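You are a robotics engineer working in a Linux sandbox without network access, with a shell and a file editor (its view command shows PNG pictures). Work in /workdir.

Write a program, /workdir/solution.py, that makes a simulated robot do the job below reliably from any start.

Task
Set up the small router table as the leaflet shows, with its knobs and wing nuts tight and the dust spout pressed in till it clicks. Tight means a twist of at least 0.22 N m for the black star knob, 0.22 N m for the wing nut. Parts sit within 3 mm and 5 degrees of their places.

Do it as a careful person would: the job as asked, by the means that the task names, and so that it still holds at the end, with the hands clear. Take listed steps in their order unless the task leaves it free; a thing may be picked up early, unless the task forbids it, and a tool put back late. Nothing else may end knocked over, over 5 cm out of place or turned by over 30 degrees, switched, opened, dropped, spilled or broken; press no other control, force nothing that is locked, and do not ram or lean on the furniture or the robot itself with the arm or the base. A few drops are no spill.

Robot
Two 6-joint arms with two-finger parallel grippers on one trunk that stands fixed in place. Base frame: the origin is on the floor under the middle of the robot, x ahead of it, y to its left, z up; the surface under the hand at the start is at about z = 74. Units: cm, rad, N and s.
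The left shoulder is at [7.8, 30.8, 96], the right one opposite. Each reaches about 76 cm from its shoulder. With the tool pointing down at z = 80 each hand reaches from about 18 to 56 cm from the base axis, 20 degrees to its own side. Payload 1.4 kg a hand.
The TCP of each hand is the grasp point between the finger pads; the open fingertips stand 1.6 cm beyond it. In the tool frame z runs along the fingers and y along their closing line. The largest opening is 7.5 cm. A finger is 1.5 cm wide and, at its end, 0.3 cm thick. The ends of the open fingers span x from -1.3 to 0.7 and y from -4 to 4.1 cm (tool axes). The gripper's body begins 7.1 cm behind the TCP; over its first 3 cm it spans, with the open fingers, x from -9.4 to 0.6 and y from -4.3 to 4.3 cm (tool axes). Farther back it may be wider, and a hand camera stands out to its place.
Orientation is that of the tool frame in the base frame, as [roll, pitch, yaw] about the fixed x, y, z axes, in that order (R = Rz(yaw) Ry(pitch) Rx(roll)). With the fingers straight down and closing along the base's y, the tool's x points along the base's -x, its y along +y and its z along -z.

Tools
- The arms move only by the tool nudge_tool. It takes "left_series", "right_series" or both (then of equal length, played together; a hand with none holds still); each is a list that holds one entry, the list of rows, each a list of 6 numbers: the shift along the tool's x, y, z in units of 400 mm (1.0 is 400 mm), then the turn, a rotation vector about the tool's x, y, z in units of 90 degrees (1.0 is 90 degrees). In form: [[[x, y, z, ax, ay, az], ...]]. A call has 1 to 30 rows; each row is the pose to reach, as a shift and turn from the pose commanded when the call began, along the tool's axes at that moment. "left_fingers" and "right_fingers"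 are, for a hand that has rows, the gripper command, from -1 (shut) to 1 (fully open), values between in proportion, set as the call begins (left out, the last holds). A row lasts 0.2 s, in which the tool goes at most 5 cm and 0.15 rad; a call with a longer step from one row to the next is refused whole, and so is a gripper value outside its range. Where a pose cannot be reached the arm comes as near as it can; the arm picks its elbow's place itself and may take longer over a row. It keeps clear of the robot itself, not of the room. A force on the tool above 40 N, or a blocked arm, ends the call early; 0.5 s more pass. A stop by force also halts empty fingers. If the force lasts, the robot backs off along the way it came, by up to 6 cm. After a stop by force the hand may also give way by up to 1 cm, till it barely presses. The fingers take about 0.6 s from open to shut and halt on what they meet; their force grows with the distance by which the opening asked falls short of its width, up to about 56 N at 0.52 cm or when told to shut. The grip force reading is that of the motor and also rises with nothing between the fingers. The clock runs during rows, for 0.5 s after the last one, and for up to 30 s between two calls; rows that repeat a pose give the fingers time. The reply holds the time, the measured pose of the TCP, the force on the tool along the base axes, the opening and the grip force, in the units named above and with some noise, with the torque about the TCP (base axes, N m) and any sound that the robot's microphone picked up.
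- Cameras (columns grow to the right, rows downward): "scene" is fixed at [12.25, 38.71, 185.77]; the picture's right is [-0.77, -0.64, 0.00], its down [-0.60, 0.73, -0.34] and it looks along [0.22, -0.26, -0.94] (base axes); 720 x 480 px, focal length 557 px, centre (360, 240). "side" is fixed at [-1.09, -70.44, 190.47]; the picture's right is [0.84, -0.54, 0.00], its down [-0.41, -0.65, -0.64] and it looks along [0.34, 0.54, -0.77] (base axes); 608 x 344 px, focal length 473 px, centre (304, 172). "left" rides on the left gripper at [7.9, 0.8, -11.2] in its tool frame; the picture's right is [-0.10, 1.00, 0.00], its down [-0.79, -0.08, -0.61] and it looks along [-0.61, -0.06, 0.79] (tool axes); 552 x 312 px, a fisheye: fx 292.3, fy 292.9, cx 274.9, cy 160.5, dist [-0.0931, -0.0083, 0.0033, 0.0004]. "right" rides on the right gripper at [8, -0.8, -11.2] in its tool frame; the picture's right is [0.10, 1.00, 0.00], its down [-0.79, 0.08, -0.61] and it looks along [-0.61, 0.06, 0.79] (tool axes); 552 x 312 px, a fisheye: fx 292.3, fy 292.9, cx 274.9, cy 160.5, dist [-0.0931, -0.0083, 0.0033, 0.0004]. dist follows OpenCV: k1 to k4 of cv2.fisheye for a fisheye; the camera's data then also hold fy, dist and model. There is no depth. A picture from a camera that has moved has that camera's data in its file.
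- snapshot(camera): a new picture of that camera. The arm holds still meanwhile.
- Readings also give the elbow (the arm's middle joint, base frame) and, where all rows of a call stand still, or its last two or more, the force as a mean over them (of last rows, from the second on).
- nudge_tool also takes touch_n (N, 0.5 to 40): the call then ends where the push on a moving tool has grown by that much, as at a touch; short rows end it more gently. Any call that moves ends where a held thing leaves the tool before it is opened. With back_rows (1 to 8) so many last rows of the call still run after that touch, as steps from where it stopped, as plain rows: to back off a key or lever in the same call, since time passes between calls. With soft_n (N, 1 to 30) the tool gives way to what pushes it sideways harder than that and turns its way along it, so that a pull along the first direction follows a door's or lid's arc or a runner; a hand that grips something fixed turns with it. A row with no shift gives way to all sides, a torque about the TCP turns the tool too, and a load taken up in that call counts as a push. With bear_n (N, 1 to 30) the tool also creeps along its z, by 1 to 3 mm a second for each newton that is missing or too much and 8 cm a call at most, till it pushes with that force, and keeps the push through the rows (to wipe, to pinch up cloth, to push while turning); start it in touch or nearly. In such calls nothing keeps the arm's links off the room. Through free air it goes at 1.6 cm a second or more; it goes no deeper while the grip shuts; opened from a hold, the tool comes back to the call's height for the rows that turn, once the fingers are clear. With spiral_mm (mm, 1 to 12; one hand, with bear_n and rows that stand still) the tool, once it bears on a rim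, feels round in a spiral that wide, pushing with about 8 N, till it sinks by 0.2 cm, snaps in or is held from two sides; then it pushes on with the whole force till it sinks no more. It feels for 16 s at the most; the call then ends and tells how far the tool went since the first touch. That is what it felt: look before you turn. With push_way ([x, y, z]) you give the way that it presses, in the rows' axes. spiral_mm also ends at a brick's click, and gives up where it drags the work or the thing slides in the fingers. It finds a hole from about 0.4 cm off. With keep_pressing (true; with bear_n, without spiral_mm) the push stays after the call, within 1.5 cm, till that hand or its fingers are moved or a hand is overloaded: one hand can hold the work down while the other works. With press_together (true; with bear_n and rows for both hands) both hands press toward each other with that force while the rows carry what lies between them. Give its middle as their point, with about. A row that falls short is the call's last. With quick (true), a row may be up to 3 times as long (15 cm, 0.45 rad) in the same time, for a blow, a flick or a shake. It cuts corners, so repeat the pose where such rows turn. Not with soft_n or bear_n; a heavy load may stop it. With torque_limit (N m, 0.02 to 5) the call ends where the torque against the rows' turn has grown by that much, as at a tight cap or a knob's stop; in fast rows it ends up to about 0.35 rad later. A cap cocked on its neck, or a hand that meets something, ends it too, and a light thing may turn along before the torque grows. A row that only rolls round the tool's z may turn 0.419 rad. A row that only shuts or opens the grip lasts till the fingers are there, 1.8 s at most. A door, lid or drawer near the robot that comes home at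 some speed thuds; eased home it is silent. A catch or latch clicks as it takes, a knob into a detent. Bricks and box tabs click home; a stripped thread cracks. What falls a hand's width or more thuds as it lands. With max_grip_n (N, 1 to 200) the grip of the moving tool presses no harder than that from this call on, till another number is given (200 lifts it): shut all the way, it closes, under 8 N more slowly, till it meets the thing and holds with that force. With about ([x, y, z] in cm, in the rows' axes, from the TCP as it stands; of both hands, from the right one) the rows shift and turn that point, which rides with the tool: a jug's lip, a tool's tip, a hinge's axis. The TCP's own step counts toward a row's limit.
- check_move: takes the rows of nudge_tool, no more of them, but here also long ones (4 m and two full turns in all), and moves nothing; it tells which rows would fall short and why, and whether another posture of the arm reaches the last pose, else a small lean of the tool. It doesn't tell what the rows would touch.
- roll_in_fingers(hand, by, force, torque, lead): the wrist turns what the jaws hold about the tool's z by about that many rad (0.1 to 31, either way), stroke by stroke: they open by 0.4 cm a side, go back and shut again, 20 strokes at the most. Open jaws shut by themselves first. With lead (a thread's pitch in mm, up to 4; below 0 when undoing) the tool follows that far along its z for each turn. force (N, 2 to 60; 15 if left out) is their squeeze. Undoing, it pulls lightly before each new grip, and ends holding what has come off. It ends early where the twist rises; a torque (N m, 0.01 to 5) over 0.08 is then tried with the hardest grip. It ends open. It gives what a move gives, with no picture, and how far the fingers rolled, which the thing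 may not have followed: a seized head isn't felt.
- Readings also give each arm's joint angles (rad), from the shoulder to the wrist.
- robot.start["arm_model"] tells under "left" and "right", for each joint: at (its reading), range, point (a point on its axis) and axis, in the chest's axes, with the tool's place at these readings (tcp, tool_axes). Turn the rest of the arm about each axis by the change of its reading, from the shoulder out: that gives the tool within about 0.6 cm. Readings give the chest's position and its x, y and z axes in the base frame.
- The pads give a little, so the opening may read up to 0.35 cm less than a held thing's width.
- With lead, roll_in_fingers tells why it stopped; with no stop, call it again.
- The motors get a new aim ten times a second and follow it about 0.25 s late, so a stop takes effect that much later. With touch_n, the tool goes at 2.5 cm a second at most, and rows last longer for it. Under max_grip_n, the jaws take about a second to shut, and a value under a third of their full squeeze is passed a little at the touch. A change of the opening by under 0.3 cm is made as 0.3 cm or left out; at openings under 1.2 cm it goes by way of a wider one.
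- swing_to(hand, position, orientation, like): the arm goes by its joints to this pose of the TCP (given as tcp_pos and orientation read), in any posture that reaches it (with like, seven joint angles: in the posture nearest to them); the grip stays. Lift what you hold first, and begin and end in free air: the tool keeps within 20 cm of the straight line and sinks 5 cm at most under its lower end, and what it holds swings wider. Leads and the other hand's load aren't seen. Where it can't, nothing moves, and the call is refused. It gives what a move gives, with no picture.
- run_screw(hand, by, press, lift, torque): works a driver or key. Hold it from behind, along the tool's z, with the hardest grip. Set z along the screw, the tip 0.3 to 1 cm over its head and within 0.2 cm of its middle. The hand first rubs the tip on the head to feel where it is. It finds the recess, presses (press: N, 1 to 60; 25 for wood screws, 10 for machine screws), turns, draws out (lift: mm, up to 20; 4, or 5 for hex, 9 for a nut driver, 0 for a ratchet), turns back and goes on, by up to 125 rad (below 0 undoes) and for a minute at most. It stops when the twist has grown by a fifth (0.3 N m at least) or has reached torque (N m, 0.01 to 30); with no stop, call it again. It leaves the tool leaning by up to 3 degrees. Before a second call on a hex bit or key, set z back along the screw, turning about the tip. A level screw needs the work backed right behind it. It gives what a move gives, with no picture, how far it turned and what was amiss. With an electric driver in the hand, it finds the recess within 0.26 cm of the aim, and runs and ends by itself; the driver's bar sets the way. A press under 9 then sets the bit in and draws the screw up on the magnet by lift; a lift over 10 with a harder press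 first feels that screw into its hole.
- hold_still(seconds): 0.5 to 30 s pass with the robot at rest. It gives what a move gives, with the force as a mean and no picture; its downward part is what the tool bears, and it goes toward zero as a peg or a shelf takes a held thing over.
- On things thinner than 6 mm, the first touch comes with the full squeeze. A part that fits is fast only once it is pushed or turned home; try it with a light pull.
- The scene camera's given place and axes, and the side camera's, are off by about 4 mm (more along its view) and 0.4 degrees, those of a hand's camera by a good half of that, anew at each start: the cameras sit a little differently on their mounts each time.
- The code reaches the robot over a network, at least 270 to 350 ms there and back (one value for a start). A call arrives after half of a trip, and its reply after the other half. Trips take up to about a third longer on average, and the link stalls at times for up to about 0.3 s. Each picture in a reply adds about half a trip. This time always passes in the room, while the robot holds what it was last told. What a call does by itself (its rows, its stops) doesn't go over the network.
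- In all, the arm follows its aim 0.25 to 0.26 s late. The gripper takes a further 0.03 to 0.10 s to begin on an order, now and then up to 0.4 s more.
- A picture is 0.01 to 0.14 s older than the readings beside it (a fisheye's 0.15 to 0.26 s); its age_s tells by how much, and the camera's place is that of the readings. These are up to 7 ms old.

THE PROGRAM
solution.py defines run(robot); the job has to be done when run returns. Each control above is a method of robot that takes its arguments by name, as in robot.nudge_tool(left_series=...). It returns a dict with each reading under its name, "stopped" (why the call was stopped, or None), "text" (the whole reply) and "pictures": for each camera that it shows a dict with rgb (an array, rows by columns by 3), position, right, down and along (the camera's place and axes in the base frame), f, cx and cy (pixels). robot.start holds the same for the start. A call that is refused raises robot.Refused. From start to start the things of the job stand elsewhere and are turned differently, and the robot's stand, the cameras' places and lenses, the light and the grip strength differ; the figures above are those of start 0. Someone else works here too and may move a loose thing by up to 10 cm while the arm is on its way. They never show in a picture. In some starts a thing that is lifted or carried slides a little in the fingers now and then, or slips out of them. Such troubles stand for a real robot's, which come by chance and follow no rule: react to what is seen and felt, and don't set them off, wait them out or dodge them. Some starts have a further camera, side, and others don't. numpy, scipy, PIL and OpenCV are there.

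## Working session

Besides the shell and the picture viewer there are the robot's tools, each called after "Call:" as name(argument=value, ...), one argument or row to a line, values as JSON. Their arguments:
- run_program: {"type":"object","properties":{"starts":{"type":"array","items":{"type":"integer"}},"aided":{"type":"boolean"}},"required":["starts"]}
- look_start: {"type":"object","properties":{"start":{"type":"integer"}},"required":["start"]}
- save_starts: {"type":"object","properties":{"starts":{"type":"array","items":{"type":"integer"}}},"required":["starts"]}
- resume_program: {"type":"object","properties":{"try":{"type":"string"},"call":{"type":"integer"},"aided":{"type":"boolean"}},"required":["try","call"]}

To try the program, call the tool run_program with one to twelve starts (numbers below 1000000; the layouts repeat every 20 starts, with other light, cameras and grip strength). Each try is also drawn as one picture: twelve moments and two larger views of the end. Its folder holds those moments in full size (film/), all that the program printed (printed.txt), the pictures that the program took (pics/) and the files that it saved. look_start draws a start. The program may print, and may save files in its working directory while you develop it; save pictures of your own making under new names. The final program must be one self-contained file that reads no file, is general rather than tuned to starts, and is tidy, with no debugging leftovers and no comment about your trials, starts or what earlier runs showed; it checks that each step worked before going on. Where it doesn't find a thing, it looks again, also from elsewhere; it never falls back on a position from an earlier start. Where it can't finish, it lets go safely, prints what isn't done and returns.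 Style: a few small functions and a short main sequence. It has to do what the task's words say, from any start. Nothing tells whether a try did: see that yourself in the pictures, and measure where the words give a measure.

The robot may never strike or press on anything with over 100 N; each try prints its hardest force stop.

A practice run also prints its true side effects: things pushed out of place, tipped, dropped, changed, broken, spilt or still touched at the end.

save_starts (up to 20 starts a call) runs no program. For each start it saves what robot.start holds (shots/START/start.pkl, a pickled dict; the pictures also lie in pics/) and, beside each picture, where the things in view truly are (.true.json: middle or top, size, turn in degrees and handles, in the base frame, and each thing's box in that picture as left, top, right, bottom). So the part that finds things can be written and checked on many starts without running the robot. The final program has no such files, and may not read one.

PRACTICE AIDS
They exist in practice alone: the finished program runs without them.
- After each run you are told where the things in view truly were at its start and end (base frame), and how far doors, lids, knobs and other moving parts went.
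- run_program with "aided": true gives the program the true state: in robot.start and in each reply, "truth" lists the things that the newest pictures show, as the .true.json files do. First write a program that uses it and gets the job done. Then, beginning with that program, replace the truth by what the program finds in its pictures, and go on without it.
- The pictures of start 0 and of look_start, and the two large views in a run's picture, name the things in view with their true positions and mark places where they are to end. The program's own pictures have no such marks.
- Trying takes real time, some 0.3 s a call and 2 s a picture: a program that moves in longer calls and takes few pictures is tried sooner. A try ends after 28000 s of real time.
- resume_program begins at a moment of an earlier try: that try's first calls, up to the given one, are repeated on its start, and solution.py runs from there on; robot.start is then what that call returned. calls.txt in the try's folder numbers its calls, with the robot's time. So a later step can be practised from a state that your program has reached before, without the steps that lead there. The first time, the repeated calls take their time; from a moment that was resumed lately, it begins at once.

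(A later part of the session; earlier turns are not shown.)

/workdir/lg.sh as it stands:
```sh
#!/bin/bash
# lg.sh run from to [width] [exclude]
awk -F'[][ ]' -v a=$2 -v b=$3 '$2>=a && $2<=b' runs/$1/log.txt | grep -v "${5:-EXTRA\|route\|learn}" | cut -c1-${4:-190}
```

Call:
run_program(
  starts=[2,5,6,8,10,11,12,13,14,16,17,19],
  aided=true,
)

```text
start 2: the program ran to its end; ended at 564 s after 115 calls; force stops 0; side effects: none; picture: runs/030_start2/film.png
truly, at the start (base frame, cm): small router table middle [35.3, 16.8, 79.6], turned -92.0 degrees; router fence middle [37.6, 41.8, 76.4], turned 1.0 degrees; orange bit guard middle [53.3, -17.9, 76.1], turned -151.0 degrees; red stop block middle [29.1, -7.9, 75.8], turned -37.0 degrees; wooden riser middle [37.4, 71.4, 74.6], turned -172.0 degrees; yellow featherboard middle [48.4, 62.0, 74.6], turned -158.0 degrees; thick white washer middle [51.4, 10.4, 74.4], turned -52.0 degrees; thick white washer middle [22.3, -4.4, 74.4], turned -9.0 degrees; black dust spout middle [61.8, 56.2, 75.9], turned 148.0 degrees; black star knob middle [37.0, -11.2, 75.3], turned -117.0 degrees; wing nut middle [51.4, -29.5, 74.7], turned -52.0 degrees; black star knob middle [32.0, -19.6, 75.3], turned 45.0 degrees; wing nut middle [25.6, -18.3, 74.7], turned 177.0 degrees; router table leaflet middle [64.3, 17.0, 96.3], turned -90.0 degrees
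truly, at the end (base frame, cm): small router table middle [34.5, 16.7, 79.6], turned -94.0 degrees; router fence middle [37.6, 41.8, 76.4], turned 1.0 degrees; orange bit guard middle [53.3, -17.9, 76.1], turned -151.0 degrees; red stop block middle [29.1, -7.9, 75.8], turned -37.0 degrees; wooden riser middle [37.4, 71.4, 74.6], turned -172.0 degrees; yellow featherboard middle [48.4, 62.0, 74.6], turned -158.0 degrees; thick white washer middle [35.8, -3.7, 74.4], turned -56.0 degrees; thick white washer middle [22.3, -4.4, 74.4], turned -9.0 degrees; black dust spout middle [61.8, 56.2, 75.9], turned 148.0 degrees; black star knob middle [37.0, -11.2, 75.3], turned -117.0 degrees; wing nut middle [51.4, -29.5, 74.7], turned -52.0 degrees; black star knob middle [32.0, -19.6, 75.3], turned 45.0 degrees; wing nut middle [25.6, -18.3, 74.7], turned 177.0 degrees; green hose plug middle [25.5, 84.4, 74.7], turned 90.0 degrees

start 5: the program ran to its end; ended at 544 s after 115 calls; force stops 0; side effects: none; picture: runs/030_start5/film.png
truly, at the start (base frame, cm): small router table middle [46.9, 14.6, 79.6], turned -91.0 degrees; router fence middle [52.7, 44.1, 76.4], turned 16.0 degrees; orange bit guard middle [49.0, -24.0, 75.3], turned 162.0 degrees; red stop block middle [64.0, -16.7, 75.4], turned -139.0 degrees; wooden riser middle [40.0, 66.8, 74.6], turned 121.0 degrees; yellow featherboard middle [50.6, 60.9, 74.6], turned 76.0 degrees; thick white washer middle [36.7, -21.1, 74.4], turned -146.0 degrees; thick white washer middle [43.2, -11.3, 74.4], turned 144.0 degrees; black dust spout middle [66.4, 59.8, 75.9], turned -80.0 degrees; black star knob middle [37.6, -7.9, 75.3], turned 1.0 degrees; wing nut middle [30.4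, 8.1, 74.7], turned 87.0 degrees; black star knob middle [61.0, -27.3, 75.3], turned -76.0 degrees; wing nut middle [72.1, -11.5, 74.7], turned -131.0 degrees
truly, at the end (base frame, cm): small router table middle [46.9, 14.6, 79.6], turned -91.0 degrees; router fence middle [52.7, 44.1, 76.4], turned 16.0 degrees; orange bit guard middle [49.0, -24.0, 75.3], turned 162.0 degrees; red stop block middle [63.0, -20.1, 75.4], turned 0.0 degrees; wooden riser middle [40.0, 66.8, 74.6], turned 121.0 degrees; yellow featherboard middle [50.6, 60.9, 74.6], turned 76.0 degrees; thick white washer middle [36.7, -21.1, 74.4], turned -146.0 degrees; thick white washer middle [43.2, -11.3, 74.4], turned 144.0 degrees; black dust spout middle [37.8, 50.8, 75.9], turned 171.0 degrees; black star knob middle [37.6, -7.9, 75.3], turned 1.0 degrees; wing nut middle [30.4, 8.1, 74.7], turned 87.0 degrees; black star knob middle [61.0, -27.3, 75.3], turned -76.0 degrees; wing nut middle [71.8, -10.9, 74.7], turned -133.0 degrees; router table leaflet middle [74.3, 17.0, 96.3], turned -90.0 degrees

start 6: the program ran to its end; ended at 539 s after 117 calls; force stops 0; side effects: none; picture: runs/030_start6/film.png
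truly, at the start (base frame, cm): small router table middle [50.3, 14.7, 79.6], turned 91.0 degrees; router fence middle [48.2, 40.6, 76.4], turned -174.0 degrees; orange bit guard middle [39.8, -34.1, 75.3], turned 66.0 degrees; red stop block middle [64.4, -18.9, 75.4], turned -38.0 degrees; wooden riser middle [44.6, 52.9, 74.6], turned 171.0 degrees; yellow featherboard middle [65.6, 58.3, 74.6], turned 130.0 degrees; thick white washer middle [34.4, -17.8, 74.4], turned -42.0 degrees; thick white washer middle [52.6, -32.5, 74.4], turned 151.0 degrees; black dust spout middle [72.5, 42.9, 75.9], turned 57.0 degrees; black star knob middle [42.3, -23.1, 75.3], turned 125.0 degrees; wing nut middle [63.6, -7.5, 74.7], turned -82.0 degrees; black star knob middle [44.9, -10.8, 75.3], turned 164.0 degrees; wing nut middle [36.7, -6.5, 74.7], turned 13.0 degrees
truly, at the end (base frame, cm): small router table middle [50.3, 14.7, 79.6], turned 91.0 degrees; router fence middle [48.2, 40.6, 76.4], turned -174.0 degrees; orange bit guard middle [39.8, -34.1, 75.3], turned 66.0 degrees; red stop block middle [64.4, -18.9, 75.4], turned -38.0 degrees; wooden riser middle [44.6, 52.9, 74.6], turned 171.0 degrees; yellow featherboard middle [53.3, 58.2, 74.6], turned 131.0 degrees; thick white washer middle [34.4, -17.8, 74.4], turned -42.0 degrees; thick white washer middle [52.6, -32.5, 74.4], turned 151.0 degrees; black dust spout middle [35.5, 48.7, 76.6], turned 169.0 degrees; black star knob middle [42.3, -23.1, 75.3], turned 125.0 degrees; wing nut middle [63.6, -7.5, 74.7], turned -82.0 degrees; black star knob middle [44.9, -10.8, 75.3], turned 164.0 degrees; wing nut middle [36.7, -6.5, 74.7], turned 13.0 degrees; green hose plug middle [35.5, 79.4, 74.7],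 turned 90.0 degrees
solution.py:915: RuntimeWarning: invalid value encountered in arccos
  log('plan', part.name, part.middle()[:2], len(poses), 'cost', total.min().round(1), shop.arms[a].name, 'first', takes[a, 0, g].round(1), 'to', 'goal' if goal is not None and stage == len(poses) - 2 else poses[stage + 1][:2, 3], puts[a, stage + 1, g].round(1), 'lean', *(np.degrees(np.arccos(-(T @ choice[0][g])[2, 2])).round() for T in (part.T @ take, poses[stage + 1] @ put)))  #dev

start 8: the program ran to its end; ended at 859 s after 241 calls; force stops 0; side effects: none; picture: runs/030_start8/film.png
truly, at the start (base frame, cm): small router table middle [46.4, 17.2, 79.6], turned -91.0 degrees; router fence middle [50.3, 42.9, 76.4], turned 10.0 degrees; orange bit guard middle [42.3, -25.7, 75.3], turned -104.0 degrees; red stop block middle [49.8, -9.9, 75.8], turned 164.0 degrees; wooden riser middle [48.9, 68.6, 74.6], turned -89.0 degrees; yellow featherboard middle [76.0, 48.4, 74.6], turned -101.0 degrees; thick white washer middle [70.4, -24.5, 74.4], turned -54.0 degrees; thick white washer middle [71.1, -8.0, 74.4], turned -54.0 degrees; black dust spout middle [38.0, 56.2, 75.9], turned -57.0 degrees; black star knob middle [49.4, -3.0, 75.3], turned 179.0 degrees; wing nut middle [52.8, -22.4, 74.7], turned 178.0 degrees; black star knob middle [42.4, -7.3, 75.3], turned -129.0 degrees; wing nut middle [40.4, -14.3, 74.7], turned 137.0 degrees
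truly, at the end (base frame, cm): small router table middle [46.4, 17.2, 79.6], turned -91.0 degrees; router fence middle [50.2, 42.8, 76.4], turned 10.0 degrees; orange bit guard middle [42.3, -25.7, 75.3], turned -104.0 degrees; red stop block middle [49.8, -9.9, 75.8], turned 164.0 degrees; wooden riser middle [48.9, 68.6, 74.6], turned -89.0 degrees; yellow featherboard middle [69.8, 45.9, 74.6], turned -99.0 degrees; thick white washer middle [70.4, -24.5, 74.4], turned -54.0 degrees; thick white washer middle [71.1, -8.0, 74.4], turned -54.0 degrees; black dust spout middle [38.0, 56.2, 75.9], turned -57.0 degrees; black star knob middle [49.4, -3.0, 75.3], turned 179.0 degrees; wing nut middle [52.8, -22.4, 74.7], turned 178.0 degrees; black star knob middle [42.4, -7.3, 75.3], turned -129.0 degrees; wing nut middle [40.4, -14.3, 74.7], turned 137.0 degrees; router table leaflet middle [74.3, 17.0, 96.3], turned -90.0 degrees

start 10: the program ran to its end; ended at 514 s after 143 calls; force stops 0; side effects: none; picture: runs/030_start10/film.png
truly, at the start (base frame, cm): small router table middle [49.6, 27.5, 79.6], turned -84.0 degrees; router fence middle [48.6, 51.9, 76.4], turned 0.0 degrees; orange bit guard middle [47.8, -4.5, 75.3], turned 51.0 degrees; red stop block middle [37.8, -21.4, 75.8], turned -125.0 degrees; wooden riser middle [39.0, 63.0, 74.6], turned -153.0 degrees; yellow featherboard middle [63.0, 77.8, 74.6], turned -156.0 degrees; thick white washer middle [43.9, 6.7, 74.4], turned 166.0 degrees; thick white washer middle [35.8, -9.7, 74.4], turned 137.0 degrees; black dust spout middle [73.1, 59.6, 75.9], turned 25.0 degrees; black star knob middle [46.1, -15.5, 75.3], turned 97.0 degrees; wing nut middle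 [53.1, -19.3, 74.7], turned -28.0 degrees; black star knob middle [32.4, 6.7, 75.3], turned -100.0 degrees; wing nut middle [67.4, -6.5, 74.7], turned 159.0 degrees
truly, at the end (base frame, cm): small router table middle [49.6, 27.5, 79.6], turned -84.0 degrees; router fence middle [48.6, 51.9, 76.4], turned 0.0 degrees; orange bit guard middle [47.8, -4.5, 75.3], turned 51.0 degrees; red stop block middle [37.8, -21.4, 75.8], turned -125.0 degrees; wooden riser middle [39.0, 63.0, 74.6], turned -153.0 degrees; yellow featherboard middle [37.5, 73.9, 74.6], turned -111.0 degrees; thick white washer middle [42.6, 3.5, 74.4], turned -116.0 degrees; thick white washer middle [35.8, -9.7, 74.4], turned 137.0 degrees; black dust spout middle [37.6, -1.4, 76.6], turned 115.0 degrees; black star knob middle [46.1, -15.5, 75.3], turned 97.0 degrees; wing nut middle [53.1, -19.3, 74.7], turned -28.0 degrees; black star knob middle [32.4, 6.7, 75.3], turned -100.0 degrees; wing nut middle [67.4, -6.5, 74.7], turned 159.0 degrees

start 11: the program ran to its end; ended at 397 s after 63 calls; force stops 0; side effects: none; picture: runs/030_start11/film.png
truly, at the start (base frame, cm): small router table middle [44.8, 32.2, 79.6], turned -84.0 degrees; router fence middle [50.1, 58.3, 76.4], turned 7.0 degrees; orange bit guard middle [44.7, -3.2, 75.3], turned 122.0 degrees; red stop block middle [63.1, 9.5, 75.8], turned -171.0 degrees; wooden riser middle [36.2, 74.2, 74.6], turned 59.0 degrees; yellow featherboard middle [48.7, 77.5, 74.6], turned -56.0 degrees; thick white washer middle [44.6, -6.3, 74.4], turned -24.0 degrees; thick white washer middle [33.8, 8.5, 74.4], turned -107.0 degrees; black dust spout middle [72.4, 65.0, 75.9], turned -51.0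 degrees; black star knob middle [47.3, 8.3, 75.3], turned 99.0 degrees; wing nut middle [35.1, -4.0, 74.7], turned -42.0 degrees; black star knob middle [49.2, -12.9, 75.3], turned 91.0 degrees; wing nut middle [35.4, -14.9, 74.7], turned -23.0 degrees
truly, at the end (base frame, cm): small router table middle [44.8, 32.2, 79.6], turned -84.0 degrees; router fence middle [50.1, 58.3, 76.4], turned 7.0 degrees; orange bit guard middle [44.7, -3.2, 75.3], turned 122.0 degrees; red stop block middle [63.1, 9.5, 75.8], turned -171.0 degrees; wooden riser middle [36.2, 74.2, 74.6], turned 59.0 degrees; yellow featherboard middle [48.7, 77.5, 74.6], turned -56.0 degrees; thick white washer middle [44.6, -6.3, 74.4], turned -24.0 degrees; thick white washer middle [33.8, 8.5, 74.4], turned -107.0 degrees; black dust spout middle [76.8, 59.4, 75.9], turned 22.0 degrees; black star knob middle [47.3, 8.3, 75.3], turned 99.0 degrees; wing nut middle [35.1, -4.0, 74.7], turned -42.0 degrees; black star knob middle [49.2, -12.9, 75.3], turned 91.0 degrees; wing nut middle [35.4, -14.9, 74.7], turned -23.0 degrees

start 12: the program ran to its end; ended at 749 s after 149 calls; force stops 0; side effects: none; picture: runs/030_start12/film.png
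truly, at the start (base frame, cm): small router table middle [42.3, 28.5, 79.6], turned -83.0 degrees; router fence middle [42.1, 57.0, 76.4], turned -7.0 degrees; orange bit guard middle [43.3, -8.2, 75.3], turned -101.0 degrees; red stop block middle [55.1, -12.3, 75.8], turned -21.0 degrees; wooden riser middle [31.3, 75.6, 74.6], turned 70.0 degrees; yellow featherboard middle [40.5, 74.5, 74.6], turned -89.0 degrees; thick white washer middle [37.8, -5.6, 74.4], turned -158.0 degrees; thick white washer middle [35.6, -13.1, 74.4], turned -17.0 degrees; black dust spout middle [51.3, 72.4, 75.9], turned 110.0 degrees; black star knob middle [41.7, 1.3, 75.3], turned -58.0 degrees; wing nut middle [33.4, 3.5, 74.7], turned -104.0 degrees; black star knob middle [27.7, -7.2, 75.3], turned 116.0 degrees; wing nut middle [69.6, 3.4, 74.7], turned 116.0 degrees
truly, at the end (base frame, cm): small router table middle [42.3, 28.5, 79.6], turned -83.0 degrees; router fence middle [42.1, 57.0, 76.4], turned -7.0 degrees; orange bit guard middle [43.3, -8.2, 75.3], turned -101.0 degrees; red stop block middle [55.1, -12.3, 75.8], turned -21.0 degrees; wooden riser middle [31.3, 75.6, 74.6], turned 70.0 degrees; yellow featherboard middle [40.5, 74.5, 74.6], turned -89.0 degrees; thick white washer middle [37.8, -5.6, 74.4], turned -158.0 degrees; thick white washer middle [35.6, -13.1, 74.4], turned -17.0 degrees; black dust spout middle [51.3, 72.4, 75.9], turned 110.0 degrees; black star knob middle [41.7, 1.3, 75.3], turned -58.0 degrees; wing nut middle [33.4, 3.5, 74.7], turned -104.0 degrees; black star knob middle [27.7, -7.2, 75.3], turned 116.0 degrees; wing nut middle [69.5, 3.6, 74.7], turned 117.0 degrees; router table leaflet middle [69.3, 32.0, 96.3], turned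 -90.0 degrees

start 13: the program ran to its end; ended at 313 s after 97 calls; force stops 0; side effects: none; picture: runs/030_start13/film.png
truly, at the start (base frame, cm): small router table middle [55.0, 26.7, 79.6], turned -95.0 degrees; router fence middle [63.8, 60.4, 76.4], turned 90.0 degrees; orange bit guard middle [44.4, -10.7, 75.3], turned -128.0 degrees; red stop block middle [45.1, 1.5, 75.8], turned -111.0 degrees; wooden riser middle [49.4, 71.3, 74.6], turned -6.0 degrees; yellow featherboard middle [47.0, 55.1, 74.6], turned 78.0 degrees; thick white washer middle [48.1, -4.4, 74.4], turned -146.0 degrees; thick white washer middle [47.2, -19.4, 74.4], turned 118.0 degrees; black dust spout middle [38.5, 50.3, 75.9], turned -11.0 degrees; black star knob middle [38.3, 21.9, 75.3], turned 29.0 degrees; wing nut middle [54.4, -16.7, 74.7], turned -95.0 degrees; black star knob middle [53.1, 3.9, 75.3], turned 48.0 degrees; wing nut middle [57.9, -10.2, 74.7], turned -126.0 degrees
truly, at the end (base frame, cm): small router table middle [55.0, 26.7, 79.6], turned -95.0 degrees; router fence middle [63.8, 60.4, 76.4], turned 90.0 degrees; orange bit guard middle [44.4, -10.7, 75.3], turned -128.0 degrees; red stop block middle [45.1, 1.5, 75.8], turned -111.0 degrees; wooden riser middle [49.4, 71.3, 74.6], turned -6.0 degrees; yellow featherboard middle [47.0, 55.1, 74.6], turned 78.0 degrees; thick white washer middle [48.1, -4.4, 74.4], turned -146.0 degrees; thick white washer middle [47.2, -19.4, 74.4], turned 118.0 degrees; black dust spout middle [42.6, 64.3, 75.9], turned 52.0 degrees; black star knob middle [38.3, 21.9, 75.3], turned 29.0 degrees; wing nut middle [40.3, -3.3, 74.7], turned -21.0 degrees; black star knob middle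 [53.1, 3.9, 75.3], turned 48.0 degrees; wing nut middle [58.0, -10.2, 74.7], turned -128.0 degrees

start 14: the program ran to its end; ended at 546 s after 146 calls; force stops 0; side effects: none; picture: runs/030_start14/film.png
truly, at the start (base frame, cm): small router table middle [48.9, 28.2, 79.6], turned -82.0 degrees; router fence middle [49.0, 53.5, 76.4], turned -6.0 degrees; orange bit guard middle [69.4, -4.6, 75.3], turned -147.0 degrees; red stop block middle [42.5, -4.7, 75.8], turned 66.0 degrees; wooden riser middle [38.8, 78.5, 74.6], turned -146.0 degrees; yellow featherboard middle [52.0, 68.8, 74.6], turned 29.0 degrees; thick white washer middle [49.9, -16.8, 74.4], turned -61.0 degrees; thick white washer middle [45.1, -17.6, 74.4], turned -155.0 degrees; black dust spout middle [72.3, 58.5, 75.9], turned -11.0 degrees; black star knob middle [35.5, -8.6, 75.3], turned 145.0 degrees; wing nut middle [53.1, -11.0, 74.7], turned -103.0 degrees; black star knob middle [48.7, 2.7, 75.3], turned -102.0 degrees; wing nut middle [71.2, -14.1, 74.7], turned -46.0 degrees
truly, at the end (base frame, cm): small router table middle [48.9, 28.2, 79.6], turned -82.0 degrees; router fence middle [48.9, 53.4, 76.4], turned -6.0 degrees; orange bit guard middle [37.9, 4.0, 75.3], turned -135.0 degrees; red stop block middle [42.5, -4.7, 75.8], turned 66.0 degrees; wooden riser middle [38.8, 78.5, 74.6], turned -146.0 degrees; yellow featherboard middle [52.0, 68.8, 74.6], turned 29.0 degrees; thick white washer middle [49.9, -16.8, 74.4], turned -61.0 degrees; thick white washer middle [45.1, -17.6, 74.4], turned -155.0 degrees; black dust spout middle [37.6, 66.3, 76.6], turned 178.0 degrees; black star knob middle [35.6, -3.8, 75.3], turned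 60.0 degrees; wing nut middle [40.3, -11.1, 74.7], turned -114.0 degrees; black star knob middle [48.7, 2.7, 75.3], turned -102.0 degrees; wing nut middle [71.2, -14.1, 74.7], turned -46.0 degrees

start 16: the program ran to its end; ended at 498 s after 79 calls; force stops 0; side effects: none; picture: runs/030_start16/film.png
truly, at the start (base frame, cm): small router table middle [45.5, 22.3, 79.6], turned -91.0 degrees; router fence middle [44.5, 47.4, 76.4], turned 0.0 degrees; orange bit guard middle [28.2, 8.6, 75.3], turned -76.0 degrees; red stop block middle [60.9, -4.4, 75.8], turned -17.0 degrees; wooden riser middle [52.3, 67.6, 74.6], turned -102.0 degrees; yellow featherboard middle [34.6, 70.1, 74.6], turned 59.0 degrees; thick white washer middle [37.4, -5.7, 74.4], turned 82.0 degrees; thick white washer middle [28.2, -20.4, 74.4], turned -176.0 degrees; black dust spout middle [55.7, 57.3, 75.9], turned 82.0 degrees; black star knob middle [39.1, 1.2, 75.3], turned -70.0 degrees; wing nut middle [31.5, -3.7, 74.7], turned -86.0 degrees; black star knob middle [49.6, -23.1, 75.3], turned -179.0 degrees; wing nut middle [71.4, -13.0, 74.7], turned 136.0 degrees
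truly, at the end (base frame, cm): small router table middle [45.5, 22.3, 79.6], turned -91.0 degrees; router fence middle [44.5, 47.4, 76.4], turned 0.0 degrees; orange bit guard middle [28.2, 8.6, 75.3], turned -76.0 degrees; red stop block middle [60.9, -4.4, 75.8], turned -17.0 degrees; wooden riser middle [52.3, 67.6, 74.6], turned -102.0 degrees; yellow featherboard middle [34.6, 70.1, 74.6], turned 59.0 degrees; thick white washer middle [37.4, -5.7, 74.4], turned 82.0 degrees; thick white washer middle [28.2, -20.4, 74.4], turned -176.0 degrees; black dust spout middle [55.7, 57.3, 75.9], turned 82.0 degrees; black star knob middle [39.1, 1.2, 75.3], turned -70.0 degrees; wing nut middle [31.5, -3.7, 74.7], turned -86.0 degrees; black star knob middle [49.6, -23.1, 75.3], turned -179.0 degrees; wing nut middle [71.8, -12.7, 74.6], turned 139.0 degrees

start 17: the program ran to its end; ended at 428 s after 115 calls; force stops 0; side effects: none; picture: runs/030_start17/film.png
truly, at the start (base frame, cm): small router table middle [54.5, 14.5, 79.6], turned -89.0 degrees; router fence middle [52.9, 37.8, 76.4], turned -2.0 degrees; orange bit guard middle [54.5, -14.9, 75.3], turned -20.0 degrees; red stop block middle [72.4, -22.7, 75.8], turned -175.0 degrees; wooden riser middle [46.7, 46.8, 74.6], turned 176.0 degrees; yellow featherboard middle [69.2, 54.7, 74.6], turned 151.0 degrees; thick white washer middle [39.7, 10.3, 74.4], turned -80.0 degrees; thick white washer middle [47.9, -14.7, 74.4], turned 116.0 degrees; black dust spout middle [55.1, 58.9, 75.9], turned 66.0 degrees; black star knob middle [40.4, -13.5, 75.3], turned -11.0 degrees; wing nut middle [42.5, -33.3, 74.7], turned 21.0 degrees; black star knob middle [66.9,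 -32.6, 75.3], turned -107.0 degrees; wing nut middle [51.9, -28.3, 74.7], turned 110.0 degrees
truly, at the end (base frame, cm): small router table middle [54.5, 14.5, 79.6], turned -89.0 degrees; router fence middle [52.9, 37.8, 76.4], turned -2.0 degrees; orange bit guard middle [54.5, -14.9, 75.3], turned -20.0 degrees; red stop block middle [40.6, -0.6, 75.8], turned -180.0 degrees; wooden riser middle [46.7, 46.8, 74.6], turned 176.0 degrees; yellow featherboard middle [45.9, -21.1, 74.6], turned 135.0 degrees; thick white washer middle [39.7, 10.3, 74.4], turned -80.0 degrees; thick white washer middle [47.9, -14.7, 74.4], turned 116.0 degrees; black dust spout middle [55.1, 58.9, 75.9], turned 66.0 degrees; black star knob middle [40.4, -13.5, 75.3], turned -11.0 degrees; wing nut middle [51.4, 12.0, 83.3], turned 79.0 degrees; black star knob middle [66.9, -32.6, 75.3], turned -107.0 degrees; wing nut middle [51.9, -28.3, 74.7], turned 110.0 degrees

start 19: the program ran to its end; ended at 677 s after 169 calls; force stops 0; side effects: none; picture: runs/030_start19/film.png
truly, at the start (base frame, cm): small router table middle [49.7, 26.0, 79.6], turned -93.0 degrees; router fence middle [65.2, 56.0, 76.4], turned 177.0 degrees; orange bit guard middle [65.8, -2.4, 75.3], turned -162.0 degrees; red stop block middle [54.8, -21.7, 75.8], turned 53.0 degrees; wooden riser middle [33.0, 33.5, 74.6], turned 104.0 degrees; yellow featherboard middle [40.2, 59.5, 74.6], turned -109.0 degrees; thick white washer middle [73.8, -9.8, 74.4], turned 7.0 degrees; thick white washer middle [32.4, -23.8, 74.4], turned 42.0 degrees; black dust spout middle [50.2, 71.4, 75.9], turned -153.0 degrees; black star knob middle [40.5, -2.0, 75.3], turned 1.0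 degrees; wing nut middle [35.5, 4.2, 74.7], turned 157.0 degrees; black star knob middle [49.3, -11.0, 75.3], turned 176.0 degrees; wing nut middle [66.2, -9.5, 74.7], turned -168.0 degrees
truly, at the end (base frame, cm): small router table middle [49.7, 26.0, 79.6], turned -93.0 degrees; router fence middle [65.2, 56.0, 76.4], turned 177.0 degrees; orange bit guard middle [64.7, -1.8, 76.0], turned -179.0 degrees; red stop block middle [54.8, -21.7, 75.8], turned 53.0 degrees; wooden riser middle [33.0, 33.5, 74.6], turned 104.0 degrees; yellow featherboard middle [40.2, 59.5, 74.6], turned -109.0 degrees; thick white washer middle [38.9, -8.7, 74.4], turned -45.0 degrees; thick white washer middle [32.4, -23.8, 74.4], turned 42.0 degrees; black dust spout middle [50.2, 71.4, 75.9], turned -153.0 degrees; black star knob middle [40.5, -2.0, 75.3], turned 1.0 degrees; wing nut middle [35.5, 4.2, 74.7], turned 157.0 degrees; black star knob middle [49.3, -11.0, 75.3], turned 176.0 degrees; wing nut middle [66.2, -9.6, 74.7], turned -157.0 degrees; router table leaflet middle [74.3, 22.0, 96.3], turned -90.0 degrees
```

```bash
cd /workdir; for d in runs/030_*; do echo == $d; grep -h "TROUBLE\|HALT\|END\|DONE\|STOP\|dragged\|FOUND\|DROPPED\|on top\|Error" $d/log.txt | cut -c1-150; done
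```

```text
== runs/030_start10
[48 208] dragged [-5.66 -5.66  0.  ] [-5.07 -5.39 -0.01]
[56 233] dragged [-8.  0.  0.] [-7.01 -0.5  -0.09]
[72 269] DONE featherboard
[85 325] dragged [-5.54 -2.3   0.  ] [-3.47 -1.67  0.74]
[106 396] DONE spout
[122 455] DROPPED washer
[124 461]    on top washer [44.89 28.27 82.81] 0.49 [0.51 0.92] [-5.11  6.68  2.09] tilt 0.4/0 yaw -0.1/-71.0
[124 461] FOUND [44.89 28.27 82.81]
[140 497] DONE top washer
[143 513] END real 996 cpu 113
== runs/030_start11
[42 197] TROUBLE the spout is not where it was
[51 273] TROUBLE the spout is out of reach
[59 366] TROUBLE the spout is out of reach
[63 396] HALT time
[63 396] END real 1515 cpu 294
== runs/030_start12
[50 208] dragged [-4.44 -6.65  0.  ] [-0.49 -0.06 -0.02]
[61 255] dragged [-5.66 -5.66  0.  ] [-0.05 -0.04 -0.23]
[74 313] dragged [-8.  0.  0.] [-0.36 -0.28  0.26]
[79 347] TROUBLE the nut is not where it was
[102 487] dragged [-4.44 -6.65  0.  ] [-0.08 -0.18 -0.09]
[114 544] dragged [-8.  0.  0.] [-0.44 -0.02  0.36]
[119 581] TROUBLE the nut is not where it was
[142 714] dragged [-4.44 -6.65  0.  ] [ 0.16 -0.19 -0.14]
[149 748] HALT time
[149 748] END real 1501 cpu 218
== runs/030_start13
[44 156] dragged [-7.39 -3.06  0.  ] [-3.77 -6.51 -0.05]
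[60 195] DONE nut
[74 246] DROPPED spout
[78 255]    on top spout [54.64 26.58 83.77] 0.61 [0.79 0.68] [ 2.43 -1.17 -1.32] tilt 102.5/103 yaw 174.9/45.0
[78 255] FOUND [54.64 26.58 83.77]
[95 298] DONE top spout
[97 312] END real 578 cpu 73
== runs/030_start14
[53 211] DONE guard
[66 275] dragged [-7.85  1.56  0.  ] [-3.79  0.59  0.73]
[84 327] DONE spout
[106 400] DONE nut
[122 465] DROPPED knob
[124 470]    on top knob [45.84 29.28 83.33] 0.49 [0.67 0.62] [ 8.4   7.84 -0.44] tilt 0.3/0 yaw 24.3/144.0
[124 470] FOUND [45.84 29.28 83.33]
[143 525] DONE top knob
[146 545] END real 1204 cpu 161
== runs/030_start16
[36 150] TROUBLE lost
[54 269] dragged [-7.39 -3.06  0.  ] None
[54 269] TROUBLE the nut is lost from sight
[63 346] TROUBLE lost
[72 426] TROUBLE lost
[79 498] HALT time
[79 498] END real 1510 cpu 294
== runs/030_start17
[54 195] DONE block
[70 269] dragged [-7.39 -3.06  0.  ] [-6.33 -3.01  0.03]
[90 330] DONE featherboard
[103 375] DROPPED nut
[109 399]    on top nut [67.17 33.32 83.2 ] 0.39 [0.58 0.53] [157.59 213.11  -0.96] tilt 88.5/0 yaw -41.7/79.0
[112 414] FOUND None
[115 427] END real 851 cpu 98
== runs/030_start19
[45 202] dragged [-5.66 -5.66  0.  ] [-5.81 -4.77 -0.  ]
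[62 248] DONE washer
[73 290] dragged [-0. -8.  0.] [-0.22 -2.82  0.64]
[82 325] dragged [0.  1.3 0. ] [ 0.5   1.82 -0.01]
[91 355] dragged [-0.5 -1.2  0. ] [-0.69 -0.28 -0.02]
[99 387] dragged [-0.  -2.6  0. ] [ 0.12 -0.3  -0.07]
[109 430] dragged [-0.  -2.6  0. ] [ 0.12 -0.73 -0.1 ]
[119 473] dragged [ 0.25 -1.28  0.  ] [ 0.55  0.47 -0.02]
[127 501] dragged [-0.25 -1.28  0.  ] [ 0.18 -0.54 -0.02]
[136 530] dragged [-0.25 -1.28  0.  ] [-0.34 -0.37 -0.02]
[145 557] dragged [ 0.5 -1.2  0. ] [ 0.88  0.05 -0.03]
[153 591] dragged [-1.08 -0.72  0.  ] [-2.15  1.88  0.21]
[167 659] dragged [-0.25 -1.28  0.  ] [-0.14  0.42 -0.4 ]
[169 677] HALT time
[169 677] END real 1500 cpu 212
== runs/030_start2
[54 225] dragged [-1.56 -7.85  0.  ] [-0.19 -4.04  0.03]
[65 279] dragged [-1.56 -7.85  0.  ] [-1.46 -7.2  -0.15]
[74 318] dragged [-7.39 -3.06  0.  ] [-6.28 -2.64  0.  ]
[90 354] DONE washer
[95 380] TROUBLE lost
[103 457] TROUBLE lost
[110 524] TROUBLE lost
[115 533] HALT time
[115 533] END real 1569 cpu 273
== runs/030_start5
[51 212] dragged [-1.84 -1.84  0.  ] [-1.52 -0.33  0.04]
[68 257] DONE spout
[81 325] dragged [-3.06 -7.39  0.  ] [-0.27  0.35 -0.05]
[89 370] dragged [-3.06 -7.39  0.  ] [-0.27 -0.13 -0.07]
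[98 423] dragged [-3.06 -7.39  0.  ] None
[98 423] TROUBLE the nut is lost from sight
[115 543] dragged [-7.39 -3.06  0.  ] [-0.14 -0.44  0.08]
[115 543] HALT time
[115 543] END real 1531 cpu 259
== runs/030_start6
[48 181] dragged [-3.33 -2.22  0.  ] [ 0.28  1.22 -0.  ]
[57 220] dragged [-4.24 -4.24  0.  ] [-1.7  -3.45  0.66]
[76 270] DONE spout
[88 316] dragged [-7.39 -3.06  0.  ] [-6.06 -2.42  0.1 ]
[96 344] dragged [-7.39  3.06  0.  ] [-6.37  2.42 -0.1 ]
[96 344] TROUBLE there is no free way for the left arm
[105 423] TROUBLE there is no free way for the left arm
[112 499] TROUBLE there is no free way for the left arm
[117 508] HALT time
[117 508] END real 1567 cpu 283
== runs/030_start8
[51 215] dragged [-6.65  4.44  0.  ] [ 0.39 -0.81 -0.48]
[60 248] dragged [-5.54 -2.3   0.  ] [ 0.58 -0.24  0.02]
[69 278] dragged [-5.88 -1.17  0.  ] [-1.4  -0.4   0.03]
[77 302] dragged [-3.92 -0.78  0.  ] [-2.67 -0.79  0.1 ]
[87 336] dragged [-1.84 -1.84  0.  ] [-1.22 -1.2   0.  ]
[97 367] dragged [-0.92  0.92  0.  ] [-0.35  0.18  0.01]
[107 400] dragged [-0.  -1.3  0. ] [ 0.35 -0.17  0.11]
[117 434] dragged [-0.25 -1.28  0.  ] [ 0.04 -0.63 -0.  ]
[127 468] dragged [-0.25  1.28  0.  ] [ 0.27 -0.03  0.01]
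[135 489] dragged [-0.5  1.2  0. ] [-0.49  0.37  0.06]
[143 512] dragged [-0.25  1.28  0.  ] [0.41 0.06 0.04]
[153 544] dragged [-0.5 -1.2  0. ] [-0.   -0.67  0.03]
[161 564] dragged [-0.25  1.28  0.  ] [ 0.32 -0.14  0.01]
[169 586] dragged [-0.25  1.28  0.  ] [0.17 0.15 0.03]
[179 619] dragged [-0.5  1.2  0. ] [ 0.09 -0.02  0.03]
[179 619] TROUBLE the featherboard did not get where it should
[196 716] dragged [-0.5  1.2  0. ] [0.12 0.08 0.01]
[206 751] dragged [-0.5  1.2  0. ] [ 0.13 -0.11  0.1 ]
[214 774] dragged [-0.25 -1.28  0.  ] [ 0.25 -0.17  0.01]
[223 800] dragged [-0.  -1.3  0. ] [ 0.27 -0.16  0.06]
[233 835] dragged [-0.72  1.08  0.  ] [-0.2  -0.04  0.03]
[241 858] dragged [ 0.25 -1.28  0.  ] [ 0.42 -0.68 -0.01]
[241 858] HALT time
[241 858] END real 1503 cpu 172
```

```bash
cd /workdir; ./lg.sh 030_start12 36 76 200 'EXTRA|learn|route' | head -60
```

```text
[37 150]    follow left 42 miss [ 0.69 -0.63  1.76 -3.81 -3.87 -0.  ]
[38 150]    noted nut [69.52  3.34 74.64] 0.37 [0.53 0.57] [-0.65 -0.58 -0.63] tilt 90.0/90 yaw 111.1/116.0
[38 150] plan nut NONE [69.52  3.34 74.64] take [inf inf] goal 1.8085440395340056 400
[38 150] drag nut left [-8.  0.  0.] cost 3.2 roll lean side [0.   0.84 0.25] [-0.46  1.41  0.55  0.33 -0.24 -0.27]
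[38 150] drag nut right [-4.44 -6.65  0.  ] cost 2.1 roll lean side [-0.9   0.96  0.25] [ 0.48  1.44  0.65  0.13 -0.2  -0.98]
[38 150] route left [ 10.63  56.94 102.01] len 122.0 gap [3.55 4.  ] 3.7
[40 170]    follow left 42 miss [ 0.73 -0.07  2.81  9.47  0.29 -4.88]
[40 170] route right [65.97 -0.03 78.69] len 119.0 gap [4.   1.33] 2.8
[42 183]    follow right 41 miss [-0.39 -0.77  0.13 -0.51  4.83 -3.83]
[43 183] part nut share 0.35 moved [ 0.44  4.28  3.64 -1.88 -0.9  -1.86] truth [-0.09  3.37  3.05] tilt 89.8/90 yaw 109.2/116.0
[43 183] learn right 0.8 [  0.     0.     3.81 -35.83 -16.42   0.  ]
[44 189]    follow right 18 miss [ 0.51 -0.61  1.99  6.42 -3.55 -2.65]
[45 190]    follow right 4 miss [  2.39  -4.4   -1.02 -13.97  -2.21 -22.32]
[45 190] pressed [  2.39  -4.4   -1.02 -13.97  -2.21 -22.32] F [-6.2, -5.2, 4.6] M [0.12, -0.07, -0.01] w 0.0 lag [ 8. 49. 10. 63. -4. -8.]
[47 200]    follow right 37 miss [ -6.77   2.39 -11.57  -5.95  27.57   9.11]
[48 202]    follow right 6 miss [-0.49 -0.21 -1.95  0.38  3.76 -0.07]
[48 202] examine nut [65.07 -2.96 74.85]
[48 202] route right [60.68 -4.46 81.03] len 56.0 gap [0.69 2.93] 1.4
[49 208]    follow right 20 miss [-0.99 -1.23 -1.09  2.96  4.3  -1.48]
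[50 208]    noted nut [69.02  3.64 74.83] 0.46 [0.79 0.41] [-3.64  0.46  1.29] tilt 90.0/90 yaw 110.9/113.0
[50 208] dragged [-4.44 -6.65  0.  ] [-0.49 -0.06 -0.02]
[50 208] plan nut NONE [69.02  3.64 74.83] take [inf inf] goal 1.8085440395340056 400
[50 208] drag nut left [-8.  0.  0.] cost 2.2 roll lean side [0.3  0.84 0.25] [-0.48  1.39  0.6   0.31 -0.26  0.01]
[50 208] drag nut right [-5.66 -5.66  0.  ] cost 1.7 roll lean side [ 1.2   0.9  -0.25] [0.46 1.42 0.69 0.18 0.18 1.41]
[50 208] route right [65.4   1.49 79.56] len 78.0 gap [4.   3.27] 3.4
[52 223]    follow right 27 miss [-0.85 -0.5   0.38 -3.9   1.62  1.1 ]
[53 223] part nut share 0.35 moved [ 2.08  2.82  0.86 -1.27 -0.25  4.08] truth [-1.87  4.    2.09] tilt 90.2/90 yaw 115.0/113.0
[53 223] learn right 0.5 [  0.     0.     2.94 -23.34  -6.21  -0.  ]
[54 229]    follow right 18 miss [ 0.44 -0.01  1.06 -0.48  1.78  1.23]
[55 230]    follow right 4 miss [-0.45  0.85  1.81  1.61 -5.14  0.98]
[55 230] pressed [-0.45  0.85  1.81  1.61 -5.14  0.98] F [-3.4, -2.5, 4.9] M [0.0, 0.04, 0.06] w 0.0 lag [-1. 69. 13. 42. 20. -9.]
[57 240]    follow right 37 miss [ -6.62   0.74 -12.27 -11.45  21.95   7.19]
[58 242]    follow right 6 miss [-1.38 -0.47 -4.94 -5.01  9.22  2.49]
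[58 242] examine nut [63.5  -1.69 74.83]
[58 242] route right [60.73 -4.15 81.93] len 110.0 gap [-0.2   3.38] 1.1
[60 255]    follow right 38 miss [ 1.22  0.33  0.17 -1.02 -4.15 -6.29]
[61 255]    noted nut [69.1   3.92 74.6 ] 0.62 [0.82 0.65] [-3.83  3.25 -1.01] tilt 90.0/90 yaw 113.9/113.0
[61 255]    noted rack [52.4   2.3  74.78] 0.57 [0.74 0.68] None
[61 255] dragged [-5.66 -5.66  0.  ] [-0.05 -0.04 -0.23]
[61 255] plan nut NONE [69.1   3.92 74.6 ] take [inf inf] goal 1.8085440395340056 400
[61 255] drag nut left [-8.  0.  0.] cost 2.6 roll lean side [0.3  0.84 0.25] [-0.48  1.39  0.61  0.3  -0.26  0.01]
[61 255] drag nut right [-4.44 -6.65  0.  ] cost 2.9 roll lean side [-1.5   0.84  0.25] [ 0.5   1.45  0.63  0.27 -0.18 -1.59]
[61 255] route right [ 10.63 -56.96 102.01] len 113.0 gap [3.39 4.  ] 3.5
[63 274]    follow right 39 miss [-0.01 -0.78  0.42 -5.23 -3.4  10.13]
[63 274] route left [64.83  3.13 81.03] len 121.0 gap [4.   0.69] 1.2
[65 285]    follow left 42 miss [-0.22 -0.89  1.13 -0.61 -0.21 -2.74]
[66 285] part nut share 0.41 moved [ 3.16  0.83  2.85  2.77  0.71 -0.06] truth [-0.66  4.06  1.92] tilt 89.5/90 yaw 113.9/113.0
[66 285] learn left 0.6 [ 0.    0.    2.63 47.2  11.1  -0.  ]
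[67 291]    follow left 17 miss [-1.13 -2.32  0.93 -2.78 -0.88 -1.98]
[68 293]    follow left 4 miss [  3.46  -0.96   2.25  -1.71 -11.15  -1.52]
[68 293] pressed [  3.46  -0.96   2.25  -1.71 -11.15  -1.52] F [0.6, -0.2, 3.6] M [0.03, 0.04, 0.06] w 0.0 lag [ 7. 42. 23. 12.  8.  8.]
[70 302]    follow left 39 miss [ -3.16   5.63 -10.96  16.2   16.21   6.87]
[71 305]    follow left 6 miss [ 0.6   0.32  0.17 -1.88  1.34 -4.58]
[71 305] examine nut [61.38  4.   74.82]
[71 305] route left [57.82  3.43 83.01] len 77.0 gap [0.4  3.17] 1.3
[73 313]    follow left 27 miss [-2.03  0.48 -1.17  1.71 -4.66  2.15]
[74 313]    noted rack [52.25  1.51 74.69] 0.72 [0.97 0.63] None
[74 313]    noted nut [69.02  3.72 75.07] 0.36 [0.6  0.44] [-4.78  1.23  3.88] tilt 0.1/90 yaw 140.4/118.0
[74 313] dragged [-8.  0.  0.] [-0.36 -0.28  0.26]
[74 313] plan nut NONE [69.02  3.72 75.07] take [inf inf] goal 2.8981942988042926 400
```

```bash
cd /workdir && cat sv.py t36.py | cut -c1-220; ls runs/030_start12 runs/030_start12/film
```

```text
exec(open('lib.py').read())
run=sys.argv[1]; D,files=load_run(run); ims=[]; import os
for call in map(int,sys.argv[2:]):
    S=[s for s in D['shots'] if s['call']==call]
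    v=View(picture(files[call])); items=[]
    for s in S:
        v.T=s['cam']; v.free=np.unpackbits(s['free'])[:v.free.size].reshape(v.free.shape)>0
        b=SHAPES[s['name']]
        if s.get('body'): b=Body(1); b.__dict__.update(s['body'])
        if s['T'] is not None: items.append((b,s['T'],inv(s['cam'])@s['T']))
    items=[(b,v.T@rel) for b,T,rel in items]
    im=overlay(v,items if not os.environ.get('RAW') else [],float(os.environ.get('S',1.5)),gamma=float(os.environ.get('G',.8))); cv2.putText(im,str(call),(5,20),0,.7,(0,255,255),2); ims.append(im)
grid(ims,int(os.environ.get('N',2)),'view/sv.png')
"""overlay of the gripper model + part: t36.py run call.."""
exec(open('lib.py').read())
run=sys.argv[1]; D,files=load_run(run); ims=[]
for call in map(int,sys.argv[2:]):
    v=hand_view(D,files,call); a=v.arm; hand=v.T@inv(moved(a.mount,a.error[12:])); s=3
    print(call,a.name,'mount err',a.error[12:15]*10,a.error[15:]*1e3,'w',a.width)
    im=cv2.resize((255*(v.rgb[:,:,::-1]/255)**.6).astype('u1'),None,fx=s,fy=s,interpolation=cv2.INTER_CUBIC)
    for side in(-1,1):
        P=np.array([(x,side*(a.width/2+y),1.6) for x,y in((-1.2,0),(.75,0),(.75,.3),(-1.2,.3))])
        cv2.polylines(im,[((v.pixel(at(hand,P))+.5)*s).astype('i4')],True,(0,255,255),1)
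    for sh in D['shots']:
        if sh['call']==call and sh['T'] is not None and sh['name']!='table':
            for u in v.pixel(at(sh['T'],v.edges(SHAPES[sh['name']],sh['T'],[])[:,:3])): cv2.circle(im,tuple(((u+.5)*s).astype(int).tolist()),1,(255,0,255),-1)
    ims.append(im[150:650,500:1150])
grid(ims,2,'view/sv.png')
runs/030_start12:
calls.txt
film
film.png
log.pkl
log.txt
pics
printed.txt
solution.py

runs/030_start12/film:
00_0s.png
01_36s.png
02_78s.png
03_102s.png
04_131s.png
05_189s.png
06_230s.png
07_302s.png
08_395s.png
09_500s.png
10_600s.png
11_749s.png
```

```bash
cd /workdir && S=1.3 python3 sv.py 030_start12 38 43 50 53 61 66
```

```text
(no output)
```

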